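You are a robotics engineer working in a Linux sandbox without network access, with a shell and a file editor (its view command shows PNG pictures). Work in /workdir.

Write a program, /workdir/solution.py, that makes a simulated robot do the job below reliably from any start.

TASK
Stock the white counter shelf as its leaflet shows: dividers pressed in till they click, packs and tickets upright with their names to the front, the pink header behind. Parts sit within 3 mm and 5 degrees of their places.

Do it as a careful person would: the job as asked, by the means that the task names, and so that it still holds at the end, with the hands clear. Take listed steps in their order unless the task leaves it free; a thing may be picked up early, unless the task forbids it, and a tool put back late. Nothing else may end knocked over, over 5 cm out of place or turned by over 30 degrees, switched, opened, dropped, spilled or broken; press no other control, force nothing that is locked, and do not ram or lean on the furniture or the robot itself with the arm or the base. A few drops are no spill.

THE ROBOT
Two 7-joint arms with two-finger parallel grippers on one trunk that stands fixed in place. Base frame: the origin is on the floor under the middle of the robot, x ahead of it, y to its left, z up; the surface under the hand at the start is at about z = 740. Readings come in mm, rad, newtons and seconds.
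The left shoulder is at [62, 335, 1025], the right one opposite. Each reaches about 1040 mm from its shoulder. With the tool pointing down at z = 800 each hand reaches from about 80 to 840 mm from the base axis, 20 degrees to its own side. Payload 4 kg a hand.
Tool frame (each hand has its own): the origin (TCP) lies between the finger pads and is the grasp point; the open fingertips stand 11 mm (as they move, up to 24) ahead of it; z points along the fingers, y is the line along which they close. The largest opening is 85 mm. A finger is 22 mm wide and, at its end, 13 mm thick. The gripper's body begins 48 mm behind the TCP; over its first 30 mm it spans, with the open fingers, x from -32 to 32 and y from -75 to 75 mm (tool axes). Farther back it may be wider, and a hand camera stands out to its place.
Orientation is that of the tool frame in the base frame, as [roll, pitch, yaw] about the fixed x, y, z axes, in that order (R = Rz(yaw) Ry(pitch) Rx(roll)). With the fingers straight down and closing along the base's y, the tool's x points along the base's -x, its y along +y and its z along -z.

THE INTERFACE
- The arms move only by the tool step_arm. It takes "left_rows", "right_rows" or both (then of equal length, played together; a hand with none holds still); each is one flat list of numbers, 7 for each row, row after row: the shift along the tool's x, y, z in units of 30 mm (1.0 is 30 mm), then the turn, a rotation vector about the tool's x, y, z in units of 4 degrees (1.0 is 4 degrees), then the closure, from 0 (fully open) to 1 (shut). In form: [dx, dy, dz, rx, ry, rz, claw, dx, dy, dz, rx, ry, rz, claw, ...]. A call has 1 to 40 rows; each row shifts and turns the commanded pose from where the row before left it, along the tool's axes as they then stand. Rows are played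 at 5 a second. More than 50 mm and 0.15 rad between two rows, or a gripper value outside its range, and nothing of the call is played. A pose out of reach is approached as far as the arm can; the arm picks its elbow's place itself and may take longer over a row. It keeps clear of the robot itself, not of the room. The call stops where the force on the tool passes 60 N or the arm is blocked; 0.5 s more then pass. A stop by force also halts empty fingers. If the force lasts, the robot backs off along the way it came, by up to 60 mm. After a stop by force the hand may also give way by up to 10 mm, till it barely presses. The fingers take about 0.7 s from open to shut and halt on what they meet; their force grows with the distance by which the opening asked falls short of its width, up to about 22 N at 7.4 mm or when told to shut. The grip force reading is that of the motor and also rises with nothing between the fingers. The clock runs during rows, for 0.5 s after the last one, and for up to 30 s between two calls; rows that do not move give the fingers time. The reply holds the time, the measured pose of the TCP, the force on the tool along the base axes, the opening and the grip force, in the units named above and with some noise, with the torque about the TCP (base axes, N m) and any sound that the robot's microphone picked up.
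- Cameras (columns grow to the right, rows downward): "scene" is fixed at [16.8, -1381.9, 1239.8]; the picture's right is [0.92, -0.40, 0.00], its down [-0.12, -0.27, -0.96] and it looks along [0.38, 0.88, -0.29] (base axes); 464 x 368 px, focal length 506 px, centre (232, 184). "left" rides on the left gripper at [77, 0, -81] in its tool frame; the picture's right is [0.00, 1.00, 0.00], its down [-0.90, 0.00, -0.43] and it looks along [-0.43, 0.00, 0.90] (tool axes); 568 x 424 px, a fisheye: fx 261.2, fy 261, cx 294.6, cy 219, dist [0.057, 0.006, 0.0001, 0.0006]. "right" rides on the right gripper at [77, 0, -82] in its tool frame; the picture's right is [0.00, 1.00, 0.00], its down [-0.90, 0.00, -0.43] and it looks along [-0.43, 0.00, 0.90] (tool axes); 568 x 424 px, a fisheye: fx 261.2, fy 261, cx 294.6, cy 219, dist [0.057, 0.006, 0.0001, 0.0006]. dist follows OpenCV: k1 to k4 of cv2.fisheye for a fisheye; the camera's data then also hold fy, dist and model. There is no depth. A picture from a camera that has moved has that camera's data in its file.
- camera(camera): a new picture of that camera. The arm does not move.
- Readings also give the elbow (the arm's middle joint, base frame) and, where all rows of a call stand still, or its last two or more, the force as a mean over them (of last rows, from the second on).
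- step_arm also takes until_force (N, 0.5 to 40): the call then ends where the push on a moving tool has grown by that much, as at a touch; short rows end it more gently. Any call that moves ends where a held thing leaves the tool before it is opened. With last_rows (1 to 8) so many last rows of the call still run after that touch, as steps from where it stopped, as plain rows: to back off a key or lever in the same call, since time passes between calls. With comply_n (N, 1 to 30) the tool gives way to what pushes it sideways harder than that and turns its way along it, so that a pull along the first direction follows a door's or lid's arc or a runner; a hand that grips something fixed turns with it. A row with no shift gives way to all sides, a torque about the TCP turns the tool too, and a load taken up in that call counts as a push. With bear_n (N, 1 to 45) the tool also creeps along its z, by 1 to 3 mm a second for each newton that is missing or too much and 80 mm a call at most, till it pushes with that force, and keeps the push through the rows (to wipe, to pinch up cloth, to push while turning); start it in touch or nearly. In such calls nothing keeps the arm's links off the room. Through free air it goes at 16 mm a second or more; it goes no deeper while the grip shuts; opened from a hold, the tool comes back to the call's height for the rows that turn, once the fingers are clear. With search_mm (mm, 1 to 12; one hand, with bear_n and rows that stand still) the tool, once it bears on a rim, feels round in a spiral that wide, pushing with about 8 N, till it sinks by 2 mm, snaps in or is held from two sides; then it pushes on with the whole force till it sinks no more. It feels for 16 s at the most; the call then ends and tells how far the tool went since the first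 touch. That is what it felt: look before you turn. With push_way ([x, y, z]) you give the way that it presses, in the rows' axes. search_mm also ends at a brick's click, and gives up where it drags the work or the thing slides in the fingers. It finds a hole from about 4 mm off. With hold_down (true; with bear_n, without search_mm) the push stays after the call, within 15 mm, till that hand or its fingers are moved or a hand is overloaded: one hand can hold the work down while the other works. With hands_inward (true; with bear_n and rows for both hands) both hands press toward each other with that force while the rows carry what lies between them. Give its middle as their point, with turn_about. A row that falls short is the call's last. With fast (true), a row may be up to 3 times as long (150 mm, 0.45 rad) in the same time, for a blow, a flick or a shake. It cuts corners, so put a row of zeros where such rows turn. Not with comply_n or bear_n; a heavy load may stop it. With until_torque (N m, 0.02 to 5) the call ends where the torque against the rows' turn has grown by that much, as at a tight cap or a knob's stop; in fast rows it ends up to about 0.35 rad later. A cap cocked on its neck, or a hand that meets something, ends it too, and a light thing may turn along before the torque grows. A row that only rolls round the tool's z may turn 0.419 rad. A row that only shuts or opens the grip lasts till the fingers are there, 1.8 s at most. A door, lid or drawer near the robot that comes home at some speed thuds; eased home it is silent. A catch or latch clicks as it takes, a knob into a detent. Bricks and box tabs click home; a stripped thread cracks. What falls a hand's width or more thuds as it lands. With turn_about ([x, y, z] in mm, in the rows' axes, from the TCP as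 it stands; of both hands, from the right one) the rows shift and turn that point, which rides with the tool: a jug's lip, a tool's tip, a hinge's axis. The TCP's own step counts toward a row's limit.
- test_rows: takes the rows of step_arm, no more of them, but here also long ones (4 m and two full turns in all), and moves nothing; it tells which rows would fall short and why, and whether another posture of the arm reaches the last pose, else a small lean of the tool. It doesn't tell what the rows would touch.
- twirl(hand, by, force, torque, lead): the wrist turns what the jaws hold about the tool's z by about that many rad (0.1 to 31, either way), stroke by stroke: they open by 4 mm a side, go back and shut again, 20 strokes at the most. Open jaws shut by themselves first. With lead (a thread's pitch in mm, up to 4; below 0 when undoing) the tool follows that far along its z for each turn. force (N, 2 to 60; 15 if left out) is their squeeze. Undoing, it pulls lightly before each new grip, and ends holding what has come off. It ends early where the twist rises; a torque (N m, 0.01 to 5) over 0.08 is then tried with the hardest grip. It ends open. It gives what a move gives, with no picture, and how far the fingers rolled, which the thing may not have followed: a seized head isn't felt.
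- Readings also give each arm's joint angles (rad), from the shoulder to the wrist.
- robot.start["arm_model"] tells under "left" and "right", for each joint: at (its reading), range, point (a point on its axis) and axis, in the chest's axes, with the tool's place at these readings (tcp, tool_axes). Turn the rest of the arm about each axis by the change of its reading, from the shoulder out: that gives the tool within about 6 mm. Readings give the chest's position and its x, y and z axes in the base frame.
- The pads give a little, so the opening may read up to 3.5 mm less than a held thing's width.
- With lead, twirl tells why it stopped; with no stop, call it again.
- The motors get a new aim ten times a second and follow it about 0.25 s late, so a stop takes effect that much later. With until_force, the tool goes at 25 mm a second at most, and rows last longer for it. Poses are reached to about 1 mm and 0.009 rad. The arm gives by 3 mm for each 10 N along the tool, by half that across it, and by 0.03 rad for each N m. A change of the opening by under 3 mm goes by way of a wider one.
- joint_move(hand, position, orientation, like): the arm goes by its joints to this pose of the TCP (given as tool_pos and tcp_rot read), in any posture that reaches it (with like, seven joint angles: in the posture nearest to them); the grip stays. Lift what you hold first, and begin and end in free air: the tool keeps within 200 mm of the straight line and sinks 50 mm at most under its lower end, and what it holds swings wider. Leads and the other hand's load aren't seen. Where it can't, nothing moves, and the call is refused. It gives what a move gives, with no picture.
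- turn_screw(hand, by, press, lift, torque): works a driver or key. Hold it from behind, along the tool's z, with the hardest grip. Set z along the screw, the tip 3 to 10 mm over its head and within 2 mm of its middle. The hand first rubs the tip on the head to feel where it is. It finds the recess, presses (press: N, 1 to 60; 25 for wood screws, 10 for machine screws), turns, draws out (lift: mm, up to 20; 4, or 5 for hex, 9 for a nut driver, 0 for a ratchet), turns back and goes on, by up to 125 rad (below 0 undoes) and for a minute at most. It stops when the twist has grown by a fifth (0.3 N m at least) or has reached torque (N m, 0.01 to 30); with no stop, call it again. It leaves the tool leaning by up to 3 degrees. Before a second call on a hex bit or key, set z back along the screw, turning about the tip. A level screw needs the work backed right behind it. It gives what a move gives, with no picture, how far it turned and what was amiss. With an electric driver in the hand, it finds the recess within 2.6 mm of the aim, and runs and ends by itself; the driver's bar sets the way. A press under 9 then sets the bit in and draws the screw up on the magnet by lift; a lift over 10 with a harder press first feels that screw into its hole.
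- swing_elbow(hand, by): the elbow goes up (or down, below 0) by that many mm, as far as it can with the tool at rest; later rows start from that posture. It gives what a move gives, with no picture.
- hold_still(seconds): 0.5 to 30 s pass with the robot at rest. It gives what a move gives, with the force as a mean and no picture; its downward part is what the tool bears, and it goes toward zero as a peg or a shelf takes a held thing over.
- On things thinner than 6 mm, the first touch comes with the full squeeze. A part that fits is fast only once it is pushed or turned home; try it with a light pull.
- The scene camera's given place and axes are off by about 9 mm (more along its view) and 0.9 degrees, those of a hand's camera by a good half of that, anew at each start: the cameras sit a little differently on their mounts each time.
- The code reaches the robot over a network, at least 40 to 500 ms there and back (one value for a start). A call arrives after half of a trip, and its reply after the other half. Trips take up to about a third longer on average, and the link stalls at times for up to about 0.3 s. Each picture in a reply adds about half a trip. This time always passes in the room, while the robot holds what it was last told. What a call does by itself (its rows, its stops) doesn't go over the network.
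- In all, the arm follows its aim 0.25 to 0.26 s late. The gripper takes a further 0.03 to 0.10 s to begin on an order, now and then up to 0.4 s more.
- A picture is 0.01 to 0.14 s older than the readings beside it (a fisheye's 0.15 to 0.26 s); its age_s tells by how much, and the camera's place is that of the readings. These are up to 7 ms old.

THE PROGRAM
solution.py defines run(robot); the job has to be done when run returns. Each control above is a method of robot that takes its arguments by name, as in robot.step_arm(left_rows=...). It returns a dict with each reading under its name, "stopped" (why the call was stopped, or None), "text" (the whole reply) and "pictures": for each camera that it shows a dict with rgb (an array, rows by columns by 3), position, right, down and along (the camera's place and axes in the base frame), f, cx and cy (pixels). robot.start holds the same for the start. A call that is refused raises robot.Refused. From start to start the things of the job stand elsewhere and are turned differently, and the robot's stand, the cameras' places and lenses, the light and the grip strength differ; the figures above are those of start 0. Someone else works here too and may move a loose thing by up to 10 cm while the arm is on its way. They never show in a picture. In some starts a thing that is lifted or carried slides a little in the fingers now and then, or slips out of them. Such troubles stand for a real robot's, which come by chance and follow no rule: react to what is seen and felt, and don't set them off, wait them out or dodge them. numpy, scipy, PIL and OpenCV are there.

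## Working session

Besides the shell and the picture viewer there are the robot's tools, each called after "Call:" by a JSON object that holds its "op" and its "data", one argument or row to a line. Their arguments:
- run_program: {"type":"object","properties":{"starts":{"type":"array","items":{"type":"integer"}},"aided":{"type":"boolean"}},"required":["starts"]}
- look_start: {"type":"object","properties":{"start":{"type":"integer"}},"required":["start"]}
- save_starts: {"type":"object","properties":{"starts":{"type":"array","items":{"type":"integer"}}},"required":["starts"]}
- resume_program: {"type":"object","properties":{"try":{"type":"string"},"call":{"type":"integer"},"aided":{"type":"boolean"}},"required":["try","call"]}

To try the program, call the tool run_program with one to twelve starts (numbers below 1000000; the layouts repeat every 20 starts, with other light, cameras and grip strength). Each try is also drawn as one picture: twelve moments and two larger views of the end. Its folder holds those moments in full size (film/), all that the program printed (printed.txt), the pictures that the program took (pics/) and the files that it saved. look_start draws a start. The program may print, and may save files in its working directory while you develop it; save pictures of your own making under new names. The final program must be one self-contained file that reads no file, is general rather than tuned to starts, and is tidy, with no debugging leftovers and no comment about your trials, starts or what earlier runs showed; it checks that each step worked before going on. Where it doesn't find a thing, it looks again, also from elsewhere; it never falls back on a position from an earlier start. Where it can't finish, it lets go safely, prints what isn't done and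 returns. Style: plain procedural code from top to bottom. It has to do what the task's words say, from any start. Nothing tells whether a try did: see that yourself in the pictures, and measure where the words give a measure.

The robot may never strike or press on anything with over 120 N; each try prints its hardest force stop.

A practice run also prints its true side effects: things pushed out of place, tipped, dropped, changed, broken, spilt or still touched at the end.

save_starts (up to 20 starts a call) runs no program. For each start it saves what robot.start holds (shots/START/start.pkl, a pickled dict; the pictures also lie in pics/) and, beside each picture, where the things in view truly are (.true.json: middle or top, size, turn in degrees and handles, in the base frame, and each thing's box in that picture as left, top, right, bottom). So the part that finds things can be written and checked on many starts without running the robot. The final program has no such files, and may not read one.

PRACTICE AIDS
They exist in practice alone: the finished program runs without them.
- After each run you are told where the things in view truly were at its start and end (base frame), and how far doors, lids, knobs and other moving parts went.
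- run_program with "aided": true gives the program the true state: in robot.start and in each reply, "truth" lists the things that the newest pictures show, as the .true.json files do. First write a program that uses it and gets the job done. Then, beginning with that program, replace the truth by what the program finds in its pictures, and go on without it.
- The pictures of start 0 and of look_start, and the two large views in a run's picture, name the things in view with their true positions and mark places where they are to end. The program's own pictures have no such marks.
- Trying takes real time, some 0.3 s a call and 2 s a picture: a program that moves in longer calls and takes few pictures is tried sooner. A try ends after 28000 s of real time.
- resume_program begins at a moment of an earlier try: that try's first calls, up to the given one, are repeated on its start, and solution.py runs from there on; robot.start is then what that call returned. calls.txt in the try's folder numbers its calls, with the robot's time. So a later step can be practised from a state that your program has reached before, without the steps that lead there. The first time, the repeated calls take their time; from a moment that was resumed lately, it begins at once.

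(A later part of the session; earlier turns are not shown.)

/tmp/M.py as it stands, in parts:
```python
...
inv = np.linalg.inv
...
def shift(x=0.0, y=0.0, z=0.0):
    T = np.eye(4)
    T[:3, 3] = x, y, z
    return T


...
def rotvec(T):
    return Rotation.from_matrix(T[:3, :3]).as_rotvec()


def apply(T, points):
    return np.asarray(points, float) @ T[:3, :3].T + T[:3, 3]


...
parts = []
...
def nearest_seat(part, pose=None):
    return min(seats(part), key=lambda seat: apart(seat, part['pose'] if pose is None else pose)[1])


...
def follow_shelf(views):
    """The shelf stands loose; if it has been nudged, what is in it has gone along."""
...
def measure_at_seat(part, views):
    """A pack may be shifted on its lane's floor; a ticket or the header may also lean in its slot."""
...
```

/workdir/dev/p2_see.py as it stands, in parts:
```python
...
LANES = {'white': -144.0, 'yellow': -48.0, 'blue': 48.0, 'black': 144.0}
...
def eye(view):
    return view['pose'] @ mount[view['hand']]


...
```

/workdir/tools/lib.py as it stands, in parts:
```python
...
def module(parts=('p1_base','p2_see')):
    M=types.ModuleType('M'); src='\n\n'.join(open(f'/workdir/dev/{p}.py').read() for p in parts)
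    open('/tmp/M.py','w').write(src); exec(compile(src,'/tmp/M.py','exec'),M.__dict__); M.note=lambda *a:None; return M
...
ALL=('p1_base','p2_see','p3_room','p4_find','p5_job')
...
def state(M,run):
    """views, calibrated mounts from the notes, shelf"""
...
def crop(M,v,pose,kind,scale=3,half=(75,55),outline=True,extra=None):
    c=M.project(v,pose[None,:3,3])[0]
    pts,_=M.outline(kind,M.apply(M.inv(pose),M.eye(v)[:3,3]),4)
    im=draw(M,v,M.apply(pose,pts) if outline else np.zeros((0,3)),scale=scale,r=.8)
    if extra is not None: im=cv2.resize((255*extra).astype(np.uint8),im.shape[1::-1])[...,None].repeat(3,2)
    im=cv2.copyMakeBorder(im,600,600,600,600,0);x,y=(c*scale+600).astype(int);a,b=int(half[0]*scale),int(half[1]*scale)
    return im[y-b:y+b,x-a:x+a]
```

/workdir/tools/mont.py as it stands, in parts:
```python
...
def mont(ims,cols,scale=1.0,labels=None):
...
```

```bash
cd /workdir && sed -n 270,522p dev/p5_job.py; cat dev/rec.py dev/x9.py; cat build.sh tools/lib.py tools/ed.py tools/hist.py
```

```text
def nearest_seat(part, pose=None):
    return min(seats(part), key=lambda seat: apart(seat, part['pose'] if pose is None else pose)[1])


def in_place(part):
    """Whether the part is at its seat; one that has been set right before is given more of the tolerance."""
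    distance, angle = apart(part['pose'], nearest_seat(part))
    limit = 2.2 if part['looks'] < 2 else 2.9
    return not part['hand'] and distance < limit and angle < 1.6 * limit and (part['kind'] != 'divider' or has_clicked())


def has_clicked():
    """A divider snaps into its groove, and pops when it comes loose again."""
    sounds = ' '.join(heard)
    return sounds.rfind('snap') > sounds.rfind('pop')


def put_in_slot(part):
    """Lowers a divider, ticket or header into its groove or slot, feeling for the mouth."""
    kind, hand, seat = part['kind'], part['hand'], nearest_seat(part, part['goal'])
    middle, rim = seat @ inv(part['held']), RIM[kind]
    back, right = shelf['pose'][:3, 1], shelf['pose'][:3, 0]
    carry(part, shift(z=rim + 19) @ shift(*-8 * back * (kind == 'divider')) @ seat)
    settle(hand, shift(z=rim + 19) @ middle)
    if feel(hand, shift(z=rim + 3) @ middle, 4, 1.5) and not has_clicked():
        rim = max(rim, (tool(hand) - middle)[2, 3])
        move(hand, shift(z=4) @ tool(hand), speed=6)
    for du, dv in FEELING[:6 if kind == 'divider' else None]:
        aim = shift(*du * right + (dv + 0.5 * (kind == 'ticket')) * back) @ middle
        if not has_clicked():
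            settle(hand, shift(z=rim + 3) @ aim, 0.6)
            feel(hand, shift(z=-5) @ aim, 3.5, 0.8)
        gap = (tool(hand) - middle)[2, 3]
        note('mouth', name(part), du, dv, gap, (inv(shelf['pose']) @ tool(hand) @ part['held'])[:3, 3] - part['place'], truth_error(part, seat))
        if kind == 'divider' and 2 < gap < 15 and not has_clicked():
            feel(hand, shift(z=-gap - 5) @ tool(hand), 8, 0.8)
            gap = (tool(hand) - middle)[2, 3]
            note('deeper', gap)
        if (gap < 7.5 or has_clicked()) if kind == 'divider' else gap < max(RIM[kind] - 1.5, rim - RIM[kind] + 3):
            let_go(part)
            return part.update(pose=seat)
        rim = max(rim, gap)
        move(hand, shift(z=rim + 4 - gap) @ tool(hand), speed=6)
        check_held(part)
    raise Mishap(f'the {name(part)} did not go in')


def awaits_press(part):
    distance, angle = apart(part['pose'], nearest_seat(part))
    return part['kind'] == 'divider' and not part['pressed'] and distance < 8 and angle < 5


def press_home(part):
    """Presses a divider down with the shut fingertips, a little harder each time, till it has clicked."""
    hand, seat, part['pressed'] = 'right', nearest_seat(part), True
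    tops = [each @ shift(z=SIZE['divider'][2] / 2 + fingertip(0)) @ DOWN for each in seats(part)]
    top = min(tops, key=lambda T: abs(wrist_turn(hand, T)))
    make_way_for(hand)
    set_opening(hand, 0)
    travel(hand, shift(z=12) @ top)
    for force in (4, 7, 10, 14):
        if not has_clicked():
            play(hand, way_through(hand, [shift(z=-12) @ top], 0.8), until_force=force)
            note('pressed', force, (tool(hand) - top)[2, 3], has_clicked(), truth_error(part, seat))
            move(hand, shift(z=12) @ top, speed=6)
    if not has_clicked():
        raise Mishap('the divider has not clicked')
    part['pose'] = seat


def put_in_lane(part):
    """Brings a pack in over the lane's front and stands it short of its seat, to leave room for the rear finger."""
    hand, seat, lift = part['hand'], seats(part)[0], shift(z=26)
    before, short = seat @ shift(y=-108 - part['place'][1]), seat @ shift(y=-PACK_SHORT)
    carry(part, lift @ before)
    settle(hand, lift @ before @ inv(part['held']), 1.2)
    if feel(hand, lift @ short @ inv(part['held']), 7, 5):
        move(hand, lift @ before @ inv(part['held']), speed=15)
        raise Mishap(f'the {name(part)} met something')
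    set_down(part, short)


def stands_short(part):
    off = inv(nearest_seat(part)) @ part['pose']
    return (part['kind'] == 'pack' and not in_place(part) and -13 < off[1, 3] < 1 and abs(off[::2, 3]).max() < 2
            and tilt(off) < 5 and abs(heading(off)) < 10)


def push_home(part):
    """Slides a pack back to its seat with the fingertips, low on its front so that it does not tip."""
    hand, seat = 'right', seats(part)[0]
    fingers = shift(0, -22, -18) @ turn('x', PUSH_LEAN) @ turn('z', -90) @ DOWN @ shift(-11, 0, -fingertip(26))
    before = seat @ shift(y=(inv(seat) @ part['pose'])[1, 3] - 7) @ fingers
    if room_for(26, [before], all_but(part)) < -1:
        raise Mishap(f'there is no room to push the {name(part)}')
    make_way_for(hand)
    set_opening(hand, 26)
    travel(hand, shift(z=25) @ before)
    stuck = feel(hand, before, 5, 5) or feel(hand, seat @ fingers, 6, 1.5)
    note('pushed', name(part), stuck, (inv(seat) @ tool(hand) @ inv(fingers))[:3, 3], truth_error(part, seat))
    move(hand, shift(z=max(0, (tool(hand) - before)[2, 3])) @ before, shift(z=70) @ before, speed=15)
    if stuck:
        raise Mishap(f'the fingers met something at the {name(part)}')
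    part['pose'] = seat


def follow_shelf(views):
    """The shelf stands loose; if it has been nudged, what is in it has gone along."""
    pose, quality = fit_shelf(views, shelf['pose'], parts)
    note('shelf check', (inv(shelf['pose']) @ pose)[:2, 3], heading(inv(shelf['pose']) @ pose), quality)
    if quality > 0.6:
        for part in parts:
            if part['place'] and apart(part['pose'], nearest_seat(part))[0] < 15:
                part['pose'] = pose @ inv(shelf['pose']) @ part['pose']
        shelf['pose'] = pose


def measure_at_seat(part, views):
    """A pack may be shifted on its lane's floor; a ticket or the header may also lean in its slot."""
    foot = nearest_seat(part) @ shift(z=-SIZE[part['kind']][2] / 2)
    if part['kind'] == 'pack':
        offsets, give = [shift(y=dv) for dv in (0, -4, 4, -8)], [3, 3, 0, 0, 0, 0.05]
    else:
        offsets, give = [turn('x', lean) for lean in (0, -5, 5)], [2, 0.7, 0, 0.05, 0, 0.01]
    pose, quality = best_fit(part, views, [foot @ offset @ inv(foot) @ nearest_seat(part) for offset in offsets], give, foot)
    note('measure', name(part), (inv(nearest_seat(part)) @ pose)[:3, 3], np.degrees(rotvec(inv(nearest_seat(part)) @ pose)), quality, 'TRUE', truth_error(part, nearest_seat(part)))
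    return pose, quality


def inspect(part):
    """Measures how the shelf stands and how the part sits in it; for a divider its click tells more."""
    x, y, z = nearest_seat(part)[:3, 3]
    make_way_for('right')
    views = [view_from('right', x - 35, y + dy, z - TABLE + 85, -25) for dy in (-75, 45)]
    follow_shelf(views)
    part['looks'] += 1
    if part['kind'] != 'divider':
        part['pose'], quality = measure_at_seat(part, views)
        if quality < 0.4:
            raise Mishap(f'the {name(part)} is not seen in its place')
    part['done'] = in_place(part)


def advance(part):
    """Takes the next step that brings the part toward its seat."""
    if not part['hand']:
        step = inspect if in_place(part) else push_home if stands_short(part) else press_home if awaits_press(part) else take_hold
    elif part['goal'] is None:
        step = hand_over
    elif apart(part['goal'], seats(part)[0])[0] > 20:
        step = put_aside
    else:
        step = put_in_lane if part['kind'] == 'pack' else put_in_slot
    step(part)


def raise_hands():
    for hand in HANDS:
        if tool(hand)[2, 3] < TABLE + 140:
            play(hand, way_through(hand, [shift(z=TABLE + 140 - tool(hand)[2, 3]) @ tool(hand)], 15))


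def recover(part):
    """After a mishap: a part that is still held is set down to be taken anew, any other is looked for."""
    hand = part['hand']
    if hand:
        set_opening(hand, 0)
        part['pose'] = tool(hand) @ part['held']
        if not holds(hand, part['width']):
            note('DROPPED', name(part), part['pose'][:3, 3], opening(hand), truth_now(part))
            part['hand'] = None
            set_opening(hand, opening(hand) + 8)
    raise_hands()
    if not part['hand']:
        find_again(part)
    elif part['kind'] not in IN_RACKS or part['goal'] is None:
        check_held(part)
        choose_free_goal(part)


def release(part):
    """Lowers a part that cannot be put in onto whatever is below it, and lets go."""
    hand, part['hand'] = part['hand'], None
    with suppress(Mishap, robot.Refused):
        feel(hand, shift(z=TABLE - tool(hand)[2, 3]) @ tool(hand), 4, 4)
    with suppress(Mishap, robot.Refused):
        set_opening(hand, opening(hand) + 9)
        raise_hands()


def put_in(part):
    """Tries to bring one part to its seat, whatever happens on the way."""
    heard.clear()
    part.update(done=False, looks=0, pressed=False)
    for _ in range(ATTEMPTS):
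        try:
            if part['mishaps']:
                recover(part)
            for _ in range(12):
                advance(part)
                if part['done']:
                    return part.update(mishaps=0)
        except (Mishap, robot.Refused) as mishap:
            print(f'Trying again: {mishap}.')
            note('MISHAP', mishap)
        part['mishaps'] += 1
    if part['hand']:
        release(part)


def stock(kind):
    """Puts in all parts of a kind: the rear places first, and of these the one whose part stands nearest.

    A part that gives trouble waits till the others are out of its way."""
    for _ in range(ROUNDS):
        waiting = [part for part in parts if part['kind'] == kind and not part['done']]
        while waiting:
            taken = [part['place'] for part in parts if part['done']]
            free = [next(place for place in places_of(part) if place not in taken) for part in waiting]
            distances = norm(apply(inv(shelf['pose']), [part['pose'][:3, 3] for part in waiting]) - [60, -160, 0], axis=1)
            k = min(range(len(waiting)), key=lambda k: (-free[k][1], distances[k]))
            waiting[k]['place'] = free[k]
            put_in(waiting.pop(k))


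def check_all():
    """Looks over the stocked shelf, and sees to any part that later work has disturbed."""
    views = views_by_shelf('right', [(-60, y, 165, -20) for y in (-150, -50, 50, 150)])
    follow_shelf(views)
    for part in parts:
        if part['done'] and part['kind'] != 'divider':
            pose, quality = measure_at_seat(part, views)
            distance, angle = apart(pose, nearest_seat(part))
            if quality < 0.35 or distance > 3 or angle > 5:
                put_in(part)


def run(the_robot):
    global robot
    robot = the_robot
    reading.update(robot.start)
    try:
        survey()
        for kind in ('divider', 'pack', 'ticket', 'header'):
            stock(kind)
        check_all()
        travel('right', PARKED['right'])
    except (Mishap, robot.Refused) as mishap:
        print(f'Stopped: {mishap}.')
    undone = [name(part) for part in parts if not part['done']]
    print('Not done: ' + (', '.join(undone) or 'the whole job') if undone or not parts else 'The shelf is stocked.')


# ---- development recorder (not part of the final program) ----
import pickle as _pickle, traceback as _tb, builtins as _b
_LOG = []
_TXT = []
def note(*a):
    _TXT.append('[%d] ' % (len(_LOG) - 1) + ' '.join(str(np.round(x, 2).tolist()) if isinstance(x, (np.ndarray, float, np.floating)) else str(x) for x in a))
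def truth_error(part, pose):
    """truth minus belief, in the believed frame"""
    for m, kw, r in reversed(_LOG[-3:]):
        c = [t for t in r.get('truth', []) if part['kind'] in t['name'] and (part['kind'] in ('divider', 'header') or part['colour'] in t['name'])]
        if c:
            t = min(c, key=lambda t: norm(np.subtract(t['centre'], pose[:3, 3])))
            d = apply(inv(pose), t['centre'])
            return 'T%s y%.0f t%s' % (np.round(d, 1).tolist(), (t['yaw'] - heading(pose) + 90) % 180 - 90, t['tilt'])
    return 'T?'
def truth_now(part):
    for m, kw, r in reversed(_LOG[-3:]):
        c = [t for t in r.get('truth', []) if part['kind'] in t['name'] and (part['kind'] in ('divider', 'header') or part['colour'] in t['name'])]
        if c:
            t = min(c, key=lambda t: norm(np.subtract(t['centre'], part['pose'][:3, 3])))
            return 'NOW %s yaw %s tilt %s' % (t['centre'], t['yaw'], t['tilt'])
    return 'NOW ?'
import time as _time
class _Rec:
    def __init__(self, r):
        self._r = r; self.start = r.start; self.Refused = r.Refused
        _LOG.append(('start', {}, r.start))
    def __getattr__(self, name):
        def f(**kw):
            try:
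                out = getattr(self._r, name)(**kw)
            except self._r.Refused as e:
                _LOG.append((name, kw, {'refused': str(e)})); note('REFUSED', name, e); raise
            _LOG.append((name, kw, out))
            extra = [l for l in out['text'].split('\n') if not l.startswith(('t:', 'left', 'right', 'chest', 'taken', 'stops so far', 'stopped in'))]
            if name != 'test_rows' and (extra or out.get('stopped')) and not (not extra and 'changed by as much' in out['stopped']): note('   >>', (out.get('stopped') or '')[:90], [e[:120] for e in extra])
            return out
        return f
_run = run
def run(robot):
    t0 = _time.time()
    try:
        _run(_Rec(robot))
    except Exception:
        _TXT.append(_tb.format_exc()); print(_tb.format_exc()[-700:])
    finally:
        note('END real', _time.time() - t0, 'cpu', _time.process_time(), 'sim', reading.get('t'))
        _pickle.dump(_LOG, open('log.pkl', 'wb')); open('notes.txt', 'w').write('\n'.join(_TXT) + '\n')


# dev: deliberate releases to practise the recovery
_carry = carry
_topple = set()
def carry(part, goal):
    kind = part['kind']
    if kind not in _topple or part['hand'] != 'right':
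        return _carry(part, goal)
    _topple.discard(kind)
    rng = np.random.default_rng(int(shelf['pose'][0, 3]))
    hand = 'right'
    for G in free_poses(part, 'right')[int(rng.integers(0, 12)):]:
        G = shift(z=28) @ G
        sign = rng.choice([-1, 1])
        tip = turn('y', 40 * sign) if kind == 'divider' else turn('x', (46 if kind == 'pack' else 35) * sign)
        T = G @ tip @ inv(part['held'])
        if reaches(hand, G @ inv(part['held']), T, shift(z=50) @ T) and room_for(part['width'] + 25, [T], all_but(part)) > 5 and can_move(hand, G @ inv(part['held']), T, shift(z=50) @ T):
            break
    _carry(part, G)
    move(hand, T)
    set_opening(hand, part['width'] + 25)
    note('RELEASED', name(part))
    move(hand, shift(z=50) @ tool(hand))
    raise Mishap('released')

_put_in_slot = put_in_slot
def spiral_in_slot(part):
    kind, hand, seat = part['kind'], part['hand'], nearest_seat(part, part['goal'])
    middle, rim = seat @ inv(part['held']), RIM[kind]
    back, right = shelf['pose'][:3, 1], shelf['pose'][:3, 0]
    carry(part, shift(z=rim + 19) @ seat)
    a = np.random.default_rng(int(seat[1, 3] % 1000)).uniform(0, 6.28)
    aim = shift(*1.6 * np.cos(a) * right + 1.6 * np.sin(a) * back) @ middle
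    settle(hand, shift(z=rim + 3) @ aim)
    note('spiral from', (inv(shelf['pose']) @ tool(hand) @ part['held'])[:3, 3] - part['place'], truth_error(part, seat))
    r = robot.step_arm(right_rows=rows_through(hand, [tool(hand)] * 3), bear_n=4, search_mm=4)
    take(r)
    gap = (tool(hand) - middle)[2, 3]
    note('spiral', name(part), gap, (inv(shelf['pose']) @ tool(hand) @ part['held'])[:3, 3] - part['place'], truth_error(part, seat), r['text'].split('chest axes')[1].split('\n', 1)[1])
    if gap > 5:
        move(hand, shift(z=8) @ tool(hand))
        return _put_in_slot(part)
    let_go(part)
    part['pose'] = seat

def run(the_robot):
    global robot, put_in_slot
    robot = the_robot
    reading.update(robot.start)
    survey()
    group = int(robot.start['right_tool_pos'][0] * 10) % 2
    note('GROUP', group)
    if group == 0:
        _topple.update(['divider', 'pack'])
        stock('divider')
        part = min([p for p in parts if p['kind'] == 'pack'], key=lambda p: norm(apply(inv(shelf['pose']), p['pose'][:3, 3]) - [60, -160, 0]))
        part.update(place=places_of(part)[0])
        put_in(part)
    else:
        tickets = sorted([p for p in parts if p['kind'] == 'ticket'], key=lambda p: p['pose'][1, 3])
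        for i, part in enumerate(tickets):
            put_in_slot = spiral_in_slot if i in (0, 2) else _put_in_slot
            if i == 3: _topple.add('ticket')
            part.update(place=places_of(part)[0])
            put_in(part)
        put_in_slot = _put_in_slot
        _topple.add('header')
        part = [p for p in parts if p['kind'] == 'header'][0]
        part.update(place=places_of(part)[0])
        put_in(part)
    print([(name(p), p['done']) for p in parts if p['place']])
#!/bin/sh
cd /workdir
cat dev/p1_base.py > solution.py; printf '\n\n' >> solution.py
cat dev/p2_see.py dev/p3_room.py dev/p4_find.py dev/p5_job.py $1 dev/rec.py >> solution.py
python -c "import ast;ast.parse(open('solution.py').read())"
import sys,types,pickle,os
sys.path.insert(0,'/workdir/tools')
from ld import *
from mont import mont
import cv2
def module(parts=('p1_base','p2_see')):
    M=types.ModuleType('M'); src='\n\n'.join(open(f'/workdir/dev/{p}.py').read() for p in parts)
    open('/tmp/M.py','w').write(src); exec(compile(src,'/tmp/M.py','exec'),M.__dict__); M.note=lambda *a:None; return M
class Fake:
    def __init__(s,r): s.r=r
    def camera(s,camera): return s.r
def views_of(M,L):
    V=[]
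    M.wood_tone.clear()
    for h in M.HANDS: M.mount[h]=np.eye(4)
    for i,(m,kw,r) in enumerate(L):
        if 'right_tool_pos' in r: M.reading.clear(); M.reading.update(r)
        if m=='camera' and kw['camera']!='scene':
            M.robot=Fake(r); v=M.look(kw['camera']); v['i']=i; v['truth']=r.get('truth'); V.append(v)
    return V
def all_truth(L):
    d={}
    for m,kw,r in L:
        for t in r.get('truth',[]): d[(t['name'],tuple(t['centre']))]=t
    return list(d.values())
def draw(M,v,pts,scale=1.5,col=(0,0,255),im=None,r=.9):
    if im is None: im=cv2.resize(v['picture']['rgb'][...,::-1],None,fx=scale,fy=scale,interpolation=cv2.INTER_CUBIC)
    for p in (M.project(v,pts) if pts.shape[1]==3 else pts):
        if abs(p).max()<3000: cv2.circle(im,tuple(np.round(((p+.5)*scale-.5)*16).astype(int).tolist()),int(r*16),col,-1,cv2.LINE_AA,4)
    return im
SURVEY=['008_start%d'%s for s in(14,15,22,33,39,45,48,52)]
np.set_printoptions(suppress=True,linewidth=200,precision=3)
ALL=('p1_base','p2_see','p3_room','p4_find','p5_job')
def tpart(M,t):
    n=t['name'];k=[k for k in('pack','divider','ticket','header') if k in n]
    if not k: return None
    k=k[0];c=n.split()[0] if k!='divider' else 'black'
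    z=t['centre'][2]-(.25 if k=='pack' else 0)
    return dict(kind=k,colour=c,pose=M.shift(t['centre'][0],t['centre'][1],z)@M.turn('z',t['yaw']),place=None,hand=None)
def scene(M,run,upto=64):
    """survey views, calibrated; the shelf pose; true parts"""
    L=load(run)
    if run.startswith('008'): upto=len(L)
    V=views_of(M,L[:upto]); f=f'/workdir/runs/{run}/cal.pkl'
    if not os.path.exists(f):
        t=[t for t in L[0][2]['truth'] if 'shelf' in t['name']][0]
        S=M.shift(*t['centre'][:2],740)@M.turn('z',t['yaw'])@M.shift(y=2)
        for h,n in(('left',3),('right',5)):
            vs=[v for v in V[2:] if v['hand']==h][:n]
            for _ in range(2): S,q=M.fit_shelf(vs,S,calibrate=True)
        pickle.dump((S,dict(M.mount)),open(f,'wb'))
    S,mt=pickle.load(open(f,'rb'));M.mount.update(mt)
    for v in V: v.pop('clear',None)
    P=[p for p in (tpart(M,t) for t in all_truth(L[:upto])) if p]
    return V,S,P
RUNS=SURVEY+['014_start%d'%s for s in(7,6,3,1)]
def state(M,run):
    """views, calibrated mounts from the notes, shelf"""
    import re,ast
    L=load(run);V=views_of(M,L)
    for line in open(f'/workdir/runs/{run}/notes.txt'):
        m=re.match(r'\[\d+\] shelf (left|right) (\[.*?\]) (\S+) (\S+) (\[.*?\]) (\[.*?\])',line)
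        if m and float(m[4])>.74:
            T=M.twist(np.r_[ast.literal_eval(m[5]),np.array(ast.literal_eval(m[6]))/1000]);M.mount[m[1]]=T
            S=M.shift(*ast.literal_eval(m[2]),740)@M.turn('z',float(m[3]))
    M.shelf['pose']=S;M.fixtures[1:]=M.shelf,M.find_leaflet(V[:2])
    for v in V: v.pop('clear',None)
    return L,V,S
def crop(M,v,pose,kind,scale=3,half=(75,55),outline=True,extra=None):
    c=M.project(v,pose[None,:3,3])[0]
    pts,_=M.outline(kind,M.apply(M.inv(pose),M.eye(v)[:3,3]),4)
    im=draw(M,v,M.apply(pose,pts) if outline else np.zeros((0,3)),scale=scale,r=.8)
    if extra is not None: im=cv2.resize((255*extra).astype(np.uint8),im.shape[1::-1])[...,None].repeat(3,2)
    im=cv2.copyMakeBorder(im,600,600,600,600,0);x,y=(c*scale+600).astype(int);a,b=int(half[0]*scale),int(half[1]*scale)
    return im[y-b:y+b,x-a:x+a]
def sub(f,a,b,n=1):
    s=open(f).read(); assert s.count(a)>=1,(f,a); assert n==0 or s.count(a)==n,(f,a,s.count(a)); open(f,'w').write(s.replace(a,b))
def between(f,a,b,new):
    """replace from the start of a up to the start of b"""
    s=open(f).read(); i=s.index(a); j=s.index(b,i+1) if b else len(s); open(f,'w').write(s[:i]+new+s[j:])
p1,p2,p3,p4,p5=['/workdir/dev/'+n+'.py' for n in('p1_base','p2_see','p3_room','p4_find','p5_job')]
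import sys;sys.path.insert(0,'/workdir/tools')
from ld import *
def hist(run,a,b,name,h='right'):
    L=load(run);last=None
    for i in range(a,min(b,len(L))):
        m,kw,r=L[i]
        if r.get(h+'_tool_pos'): last=np.array(r[h+'_tool_pos'])
        c=[t for t in r.get('truth',[]) if name in t['name']]
        c=sorted(c,key=lambda t:np.linalg.norm(np.array(t['centre'])-last))[:1] if last is not None else c
        print(i,m[:4],len(kw.get(h+'_rows',[]))//7,kw.get('until_force',''),r.get(h+'_tool_pos'),r.get(h+'_gripper_width'),'F',r.get(h+'_ft_force'),r.get(h+'_wrist_torque'),[(t['centre'],t['yaw'],t['tilt']) for t in c],(r.get('stopped') or '').replace('(right hand): the force on the tool changed by as much','')[:30],r.get('heard',''))
if __name__=='__main__': hist(sys.argv[1],int(sys.argv[2]),int(sys.argv[3]),sys.argv[4],*sys.argv[5:])
```

```bash
cd /workdir/runs && for s in 1 2 5 10 14; do echo "== $s"; grep -E "measure|spiral |MISHAP|mouth|DROPPED" 016_start$s/notes.txt | cut -c1-200 | head -40; done
```

```text
== 1
[70] spiral from [0.57, 2.74, 13.6] T[0.9, 2.7, 13.0] y-0 t1
[71] spiral blue ticket 0.5 [-0.73, 0.25, 0.5] T[-1.1, 0.7, 0.0] y-0 t0 stopped in row 3 (right hand): it sank and bears again, or is held from two sides; the commanded pose is now the measured one
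[77] measure blue ticket [0.46, -1.25, -0.04] [3.58, 0.0, 0.06] 0.79 TRUE T[-1.3, 0.5, 0.0] y-0 t0
[91] spiral from [0.32, 1.68, 14.58] T[0.7, 0.5, 15.0] y-0 t4
== 2
[70] spiral from [1.02, -0.87, 14.19] T[1.1, -0.9, 14.0] y-0 t0
[71] spiral blue ticket 0.4 [0.68, -1.02, 0.51] T[1.1, -0.9, 0.0] y-0 t2 stopped in row 3 (right hand): it sank and bears again, or is held from two sides; the commanded pose is now the measured one
[77] measure blue ticket [0.75, -1.5, -0.06] [4.85, 0.0, -0.13] 0.78 TRUE T[0.7, -1.4, 0.0] y-0 t0
[84] spiral from [1.78, -0.7, 14.0] T[2.5, -2.7, 14.0] y-0 t5
[85] spiral blue ticket 0.71 [0.67, 1.88, 0.7] T[1.0, 0.5, 1.0] y-0 t5 stopped in row 3 (right hand): it sank and bears again, or is held from two sides; the commanded pose is now the measured one
[91] measure blue ticket [-0.04, -1.6, -0.07] [4.93, -0.0, -0.01] 0.82 TRUE T[0.6, -1.3, 0.0] y-0 t0
[104] spiral from [1.34, -1.27, 14.43] T[1.3, -3.4, 13.0] y-0 t5
[105] spiral blue ticket 2.25 [0.84, 2.55, 2.25] T[0.9, 0.7, 1.0] y-0 t5 stopped in row 3 (right hand): it sank and bears again, or is held from two sides; the commanded pose is now the measured one
[111] measure blue ticket [0.12, -1.64, -0.07] [4.99, 0.0, 0.05] 0.84 TRUE T[0.6, -1.5, 0.0] y-0 t0
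[121] spiral from [0.94, -0.86, 13.2] T[0.4, -2.5, 13.0] y-0 t5
[122] spiral blue ticket 0.72 [1.09, 1.4, 0.73] T[0.7, -0.5, 0.0] y-0 t4 stopped in row 3 (right hand): it sank and bears again, or is held from two sides; the commanded pose is now the measured one
[128] measure blue ticket [0.86, -1.53, -0.07] [5.22, -0.0, -0.08] 0.87 TRUE T[1.7, -1.6, 0.0] y-0 t0
[148] spiral from [1.5, -0.13, 13.8] T[1.5, -2.6, 14.0] y-1 t9
[149] spiral blue ticket -5.1 [2.01, -5.01, -5.09] T[1.8, -7.7, -5.0] y-1 t9 stopped in row 3 (right hand): it sank and bears again, or is held from two sides; the commanded pose is now the measured o
[155] measure blue ticket [1.41, -2.12, -0.11] [6.21, -0.0, -0.03] 0.53 TRUE T[3.2, -26.9, -28.0] y-0 t90
[158] MISHAP the blue ticket is not where it was
[168] MISHAP no hand can take the blue ticket
[177] MISHAP no hand can take the blue ticket
[192] mouth white ticket 0 0 10.7 [-0.24, 1.06, 10.71] T[0.1, 0.5, 11.0] y1 t0
[199] mouth white ticket 0 -1 1.0 [0.64, -0.36, 1.0] T[0.8, -1.6, 2.0] y-0 t0
[205] measure white ticket [-0.12, -1.61, -0.06] [4.77, 0.0, -0.04] 0.86 TRUE T[0.5, -1.5, 0.0] y-0 t0
[220] mouth white ticket 0 0 11.04 [-0.3, 0.33, 11.03] T[-0.5, -1.3, 11.0] y-0 t5
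[227] mouth white ticket 0 -1 10.94 [-0.63, 0.2, 10.93] T[-0.5, -1.3, 11.0] y-0 t5
[231] mouth white ticket 0 1 0.94 [0.34, 2.02, 0.96] T[0.8, 0.5, 1.0] y-0 t4
[237] measure white ticket [0.12, -1.77, -0.05] [4.39, 0.0, 0.01] 0.85 TRUE T[0.9, -1.7, 0.0] y-0 t0
[246] spiral from [0.98, -1.03, 14.4] T[1.1, -0.9, 14.0] y1 t0
== 5
[71] spiral from [1.76, -0.56, 14.51] T[2.1, -0.9, 14.0] y1 t0
[72] spiral blue ticket -0.0 [-0.58, 0.11, 0.01] T[-0.9, 0.3, 0.0] y-0 t0 stopped in row 3 (right hand): it sank and bears again, or is held from two sides; the commanded pose is now the measured one
[78] measure blue ticket [0.69, -1.61, -0.05] [4.46, 0.0, 0.03] 0.78 TRUE T[-0.8, 0.4, 0.0] y-1 t0
[89] spiral from [1.51, -0.98, 14.0] T[1.1, -1.7, 14.0] y-1 t4
[90] spiral blue ticket 0.61 [-0.59, 2.27, 0.61] T[-0.8, 1.4, 1.0] y-1 t4 stopped in row 3 (right hand): it sank and bears again, or is held from two sides; the commanded pose is now the measured one
[96] measure blue ticket [0.31, -1.16, -0.1] [5.91, 0.0, 0.11] 0.84 TRUE T[-0.7, 0.2, 0.0] y-0 t0
[109] spiral from [1.11, -1.39, 14.04] T[1.2, -2.9, 14.0] y-0 t6
[110] spiral blue ticket 0.62 [-0.75, 2.57, 0.68] T[-0.6, 1.2, 1.0] y-0 t5 stopped in row 3 (right hand): it sank and bears again, or is held from two sides; the commanded pose is now the measured one
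[116] measure blue ticket [0.22, -1.53, -0.07] [4.93, -0.0, 0.23] 0.78 TRUE T[-0.9, 0.3, 0.0] y-1 t0
[126] spiral from [0.63, -1.02, 13.81] T[0.9, -2.8, 13.0] y-1 t5
[127] spiral blue ticket -4.79 [0.3, -5.07, -4.78] T[-0.3, -6.7, -5.0] y-1 t5 stopped in row 3 (right hand): it sank and bears again, or is held from two sides; the commanded pose is now the measured 
[133] measure blue ticket [0.58, -2.88, -0.18] [8.13, -0.0, -0.02] 0.71 TRUE T[1.0, -6.9, -11.0] y-1 t6
[150] MISHAP the blue ticket is not in the fingers
[151] DROPPED blue ticket [512.58, -164.3, 758.86] 62.0 NOW [512.0, -166.0, 758.0] yaw -88.0 tilt 6
[167] MISHAP the blue ticket is not in the fingers
[168] DROPPED blue ticket [513.09, -164.34, 759.57] 62.1 NOW [512.0, -166.0, 758.0] yaw -88.0 tilt 6
[188] MISHAP the blue ticket is not in the fingers
[207] mouth white ticket 0 0 -0.0 [-0.39, 0.23, 0.0] T[0.1, 0.6, 0.0] y0 t0
[213] measure white ticket [0.74, 0.05, -0.0] [-1.09, -0.01, 0.13] 0.85 TRUE T[0.2, 0.5, 0.0] y0 t0
[225] spiral from [-1.1, -0.91, 13.51] T[-0.6, -1.2, 13.0] y-1 t0
[226] spiral black ticket 0.3 [-1.05, 0.12, 0.33] T[-1.6, -0.2, 0.0] y0 t1 stopped in row 3 (right hand): it sank and bears again, or is held from two sides; the commanded pose is now the measured one
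[232] measure black ticket [0.33, -0.15, -0.0] [1.0, 0.0, -0.09] 0.82 TRUE T[-1.6, -0.0, 0.0] y1 t0
[243] MISHAP released
[244] DROPPED yellow ticket [445.32, 174.98, 835.17] 0.1 NOW [443.0, 180.0, 741.0] yaw -79.0 tilt 90
[261] MISHAP the fingers met something at the yellow ticket
[279] MISHAP the fingers met something at the yellow ticket
[290] MISHAP no hand can take the yellow ticket
[301] MISHAP released
[302] DROPPED pink header [444.38, -19.01, 846.66] 0.0 NOW [428.0, -19.0, 747.0] yaw -90.0 tilt 82
[370] MISHAP the hands cannot pass the pink header
[372] MISHAP the left hand fell short
[374] MISHAP there is no room for the pink header
== 10
[68] spiral from [-1.39, -1.27, 14.2] T[-1.6, -0.4, 14.0] y1 t0
[69] spiral blue ticket 0.2 [-0.2, -0.35, 0.21] T[-0.5, 0.5, 0.0] y-0 t0 stopped in row 3 (right hand): it sank and bears again, or is held from two sides; the commanded pose is now the measured one
[75] measure blue ticket [-0.57, -1.66, -0.06] [4.87, 0.0, -0.09] 0.82 TRUE T[-0.4, 0.3, 0.0] y-0 t0
[85] MISHAP the part slipped out of the fingers
[86] DROPPED blue ticket [424.13, -146.18, 804.91] 0.0 NOW [424.0, -146.0, 774.0] yaw -88.0 tilt 12
[104] spiral from [-0.82, -1.3, 14.35] T[-0.4, -0.7, 14.0] y-0 t0
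[105] spiral blue ticket -0.07 [-0.05, -0.23, -0.09] T[-0.4, 0.3, 0.0] y-0 t0 stopped in row 3 (right hand): it sank and bears again, or is held from two sides; the commanded pose is now the measured 
[111] measure blue ticket [-0.45, -1.08, -0.07] [5.12, -0.01, -0.3] 0.85 TRUE T[-0.1, 0.2, 0.0] y-0 t0
[118] spiral from [-1.19, -1.97, 13.65] T[-1.3, -2.7, 14.0] y1 t5
[119] spiral blue ticket -5.53 [-2.75, -4.69, -5.56] T[-2.4, -5.7, -6.0] y1 t6 stopped in row 3 (right hand): it sank and bears again, or is held from two sides; the commanded pose is now the measured
[125] measure blue ticket [-0.56, -2.43, -0.19] [8.39, -0.02, -0.36] 0.61 TRUE T[-3.8, -8.6, -11.0] y-0 t0
[135] spiral from [-0.79, -0.89, 13.84] T[-0.8, -8.7, 4.0] y1 t8
== 14
[66] spiral from [-1.7, -0.67, 14.11] T[-1.8, -0.5, 14.0] y-0 t0
[67] spiral blue ticket 0.4 [-1.42, 0.32, 0.39] T[-1.8, 0.5, 0.0] y-0 t0 stopped in row 3 (right hand): it sank and bears again, or is held from two sides; the commanded pose is now the measured one
[73] measure blue ticket [-0.57, -1.21, -0.04] [3.89, 0.0, -0.09] 0.82 TRUE T[-1.6, -0.5, 0.0] y-0 t0
[84] spiral from [-1.87, -0.05, 13.42] T[-1.6, -2.5, 13.0] y-0 t4
[85] spiral blue ticket 1.35 [-1.32, 2.9, 1.35] T[-1.6, 0.5, 1.0] y-0 t5 stopped in row 3 (right hand): it sank and bears again, or is held from two sides; the commanded pose is now the measured one
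[91] measure blue ticket [-0.27, -1.51, -0.06] [4.69, 0.0, -0.15] 0.81 TRUE T[-1.6, -0.3, 0.0] y-0 t0
[103] spiral from [-1.0, -0.12, 13.84] T[-0.6, -2.3, 13.0] y-0 t5
[104] spiral blue ticket 1.15 [-1.36, 3.09, 1.13] T[-1.6, 0.7, 1.0] y-0 t5 stopped in row 3 (right hand): it sank and bears again, or is held from two sides; the commanded pose is now the measured one
[110] measure blue ticket [-0.89, -1.25, -0.08] [5.31, 0.0, 0.01] 0.81 TRUE T[-1.7, -0.5, 0.0] y-0 t0
[121] spiral from [-1.59, -0.66, 14.28] T[-1.7, -2.5, 14.0] y-0 t5
[122] spiral blue ticket 1.18 [-1.21, 2.63, 1.16] T[-0.7, 0.5, 1.0] y-0 t6 stopped in row 3 (right hand): it sank and bears again, or is held from two sides; the commanded pose is now the measured one
[128] measure blue ticket [0.09, -1.39, -0.07] [5.1, 0.0, -0.04] 0.82 TRUE T[-0.3, -0.6, 0.0] y-0 t0
[143] measure blue ticket [-0.14, -1.0, -0.08] [5.43, 0.0, 0.07] 0.78 TRUE T[-0.1, -0.5, 0.0] y-0 t0
[156] spiral from [-1.08, -0.9, 14.41] T[-1.1, -3.5, 14.0] y-0 t5
[157] spiral blue ticket -5.2 [-4.63, -4.18, -5.21] T[-5.1, -6.5, -6.0] y-0 t6 stopped in row 3 (right hand): it sank and bears again, or is held from two sides; the commanded pose is now the measured
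[163] measure blue ticket [1.48, -3.12, -0.17] [7.84, 0.0, 0.06] 0.76 TRUE T[-5.4, -6.3, -11.0] y-0 t6
[177] spiral from [-1.01, -1.26, 14.78] T[-1.4, -12.3, 5.0] y1 t17
```

```bash
cd /workdir/runs && ls; grep -h "measure.*ticket" 014*/notes.txt 015*/notes.txt 013*/notes.txt | cut -c1-200 | head -40; cat ../tools/ld.py ../tools/mont.py
```

```text
002_start1
003_start0
004_start0
005_start0
005_start1
005_start2
005_start3
008_start14
008_start15
008_start22
008_start33
008_start39
008_start45
008_start48
008_start52
009_start0
010_start0
011_start0
011_start1
011_start10
011_start11
011_start2
011_start3
011_start4
011_start5
011_start6
011_start7
011_start8
011_start9
012_start0
013_start7
014_start1
014_start3
014_start6
014_start7
015_start0
015_start11
015_start13
015_start17
015_start2
015_start4
015_start5
015_start6
016_start0
016_start1
016_start10
016_start14
016_start17
016_start2
016_start24
016_start26
016_start3
016_start5
016_start8
016_start9
import pickle,numpy as np
def load(run): return pickle.load(open(f'/workdir/runs/{run}/log.pkl','rb'))
def pics(L):
    out=[]
    for i,(m,kw,r) in enumerate(L):
        if m=='camera': out.append((i,kw['camera'],r['pictures'][kw['camera']],r))
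    return out
import cv2,numpy as np,sys
def mont(ims,cols,scale=1.0,labels=None):
    ims=[cv2.imread(i) if isinstance(i,str) else i for i in ims]
    ims=[cv2.resize(i,None,fx=scale,fy=scale,interpolation=cv2.INTER_CUBIC if scale>1 else cv2.INTER_AREA) for i in ims]
    ims=[i if i.ndim==3 else cv2.cvtColor(i,cv2.COLOR_GRAY2BGR) for i in ims]
    h=max(i.shape[0] for i in ims);w=max(i.shape[1] for i in ims)
    rows=(len(ims)+cols-1)//cols
    out=np.zeros((rows*h,cols*w,3),np.uint8)
    for k,i in enumerate(ims):
        r,c=divmod(k,cols); out[r*h:r*h+i.shape[0],c*w:c*w+i.shape[1]]=i
        if labels: cv2.putText(out,str(labels[k]),(c*w+4,r*h+16),0,0.55,(0,255,0),1,cv2.LINE_AA)
    return out
if __name__=='__main__':
    cv2.imwrite(sys.argv[1],mont(sys.argv[4:],int(sys.argv[2]),float(sys.argv[3]),[s.split('/')[-1] for s in sys.argv[4:]]))
```

```bash
cd /workdir/tools && cat > t20.py <<'E'
from lib import *
M=module(ALL)
ims=[]
for run,call,col in (('016_start1',77,'blue'),('016_start5',78,'blue'),('016_start2',205,'white'),('016_start5',232,'black')):
    L,V,S=state(M,run)
    vs=[v for v in V if v['i']<=call][-2:]
    part=dict(kind='ticket',colour=col,place=(M.LANES[col],-75,29),pose=S@M.shift(M.LANES[col],-75,29))
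    M.parts[:]=[part]
    M.follow_shelf(vs)
    pose,q=M.measure_at_seat(part,vs)
    seat=M.nearest_seat(part)
    print(run,(M.inv(seat)@pose)[:3,3],np.degrees(M.rotvec(M.inv(seat)@pose)),q,[M.apply(M.inv(seat),M.eye(v)[:3,3]) for v in vs])
    for v in vs:
        ims.append(crop(M,v,seat,'ticket',scale=4,half=(55,40),outline=False))
        ims.append(crop(M,v,pose,'ticket',scale=4,half=(55,40)))
cv2.imwrite('/workdir/view/a.png',mont(ims,4))
E
python t20.py
```

```text
Traceback (most recent call last):
  File "/workdir/tools/t20.py", line 10, in <module>
    pose,q=M.measure_at_seat(part,vs)
           ~~~~~~~~~~~~~~~~~^^^^^^^^^
  File "/tmp/M.py", line 1405, in measure_at_seat
    note('measure', name(part), (inv(nearest_seat(part)) @ pose)[:3, 3], np.degrees(rotvec(inv(nearest_seat(part)) @ pose)), quality, 'TRUE', truth_error(part, nearest_seat(part)))
                                                                                                                                              ^^^^^^^^^^^
NameError: name 'truth_error' is not defined
```

View /workdir/view/a.png

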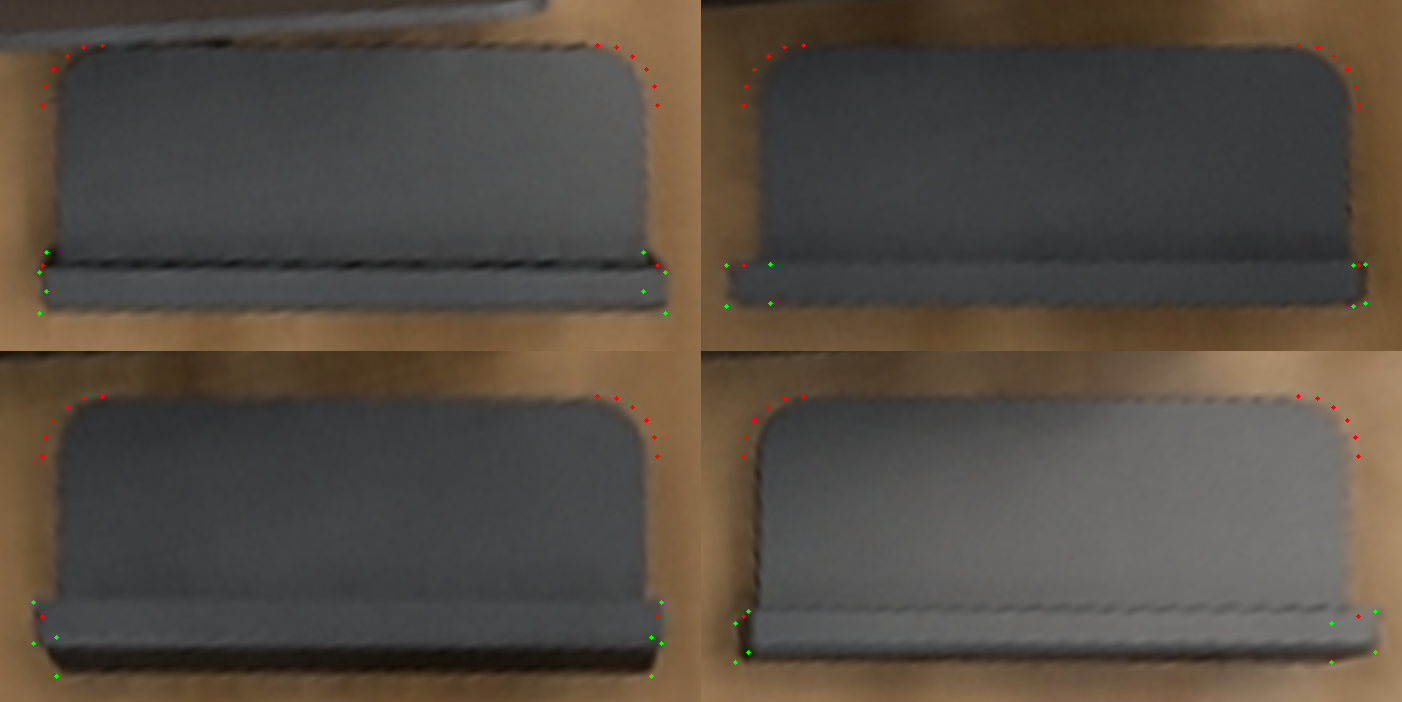

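```bash
cd /workdir/tools && sed -i "s/M.note=lambda \*a:None; return M/M.note=lambda *a:None; M.truth_error=M.truth_now=lambda *a:''; return M/" lib.py && python t20.py
```

```text
016_start1 [ 0.429 -1.248 -0.036] [3.615 0.    0.074] 0.8 [array([  40.093, -103.508,  162.5  ]), array([ -79.698, -103.825,  159.773])]
016_start5 [ 0.699 -1.675 -0.05 ] [4.288 0.    0.006] 0.759493670886076 [array([  35.296, -105.624,  164.223]), array([-85.024, -96.715, 166.187])]
016_start2 [-0.104 -1.605 -0.063] [ 4.777 -0.    -0.046] 0.8421052631578947 [array([  24.425, -114.139,  172.21 ]), array([-94.794, -96.601, 173.608])]
016_start5 [ 0.323 -0.207 -0.003] [ 1.066  0.    -0.104] 0.810126582278481 [array([  33.698, -103.678,  167.309]), array([-86.112, -97.737, 164.472])]
```

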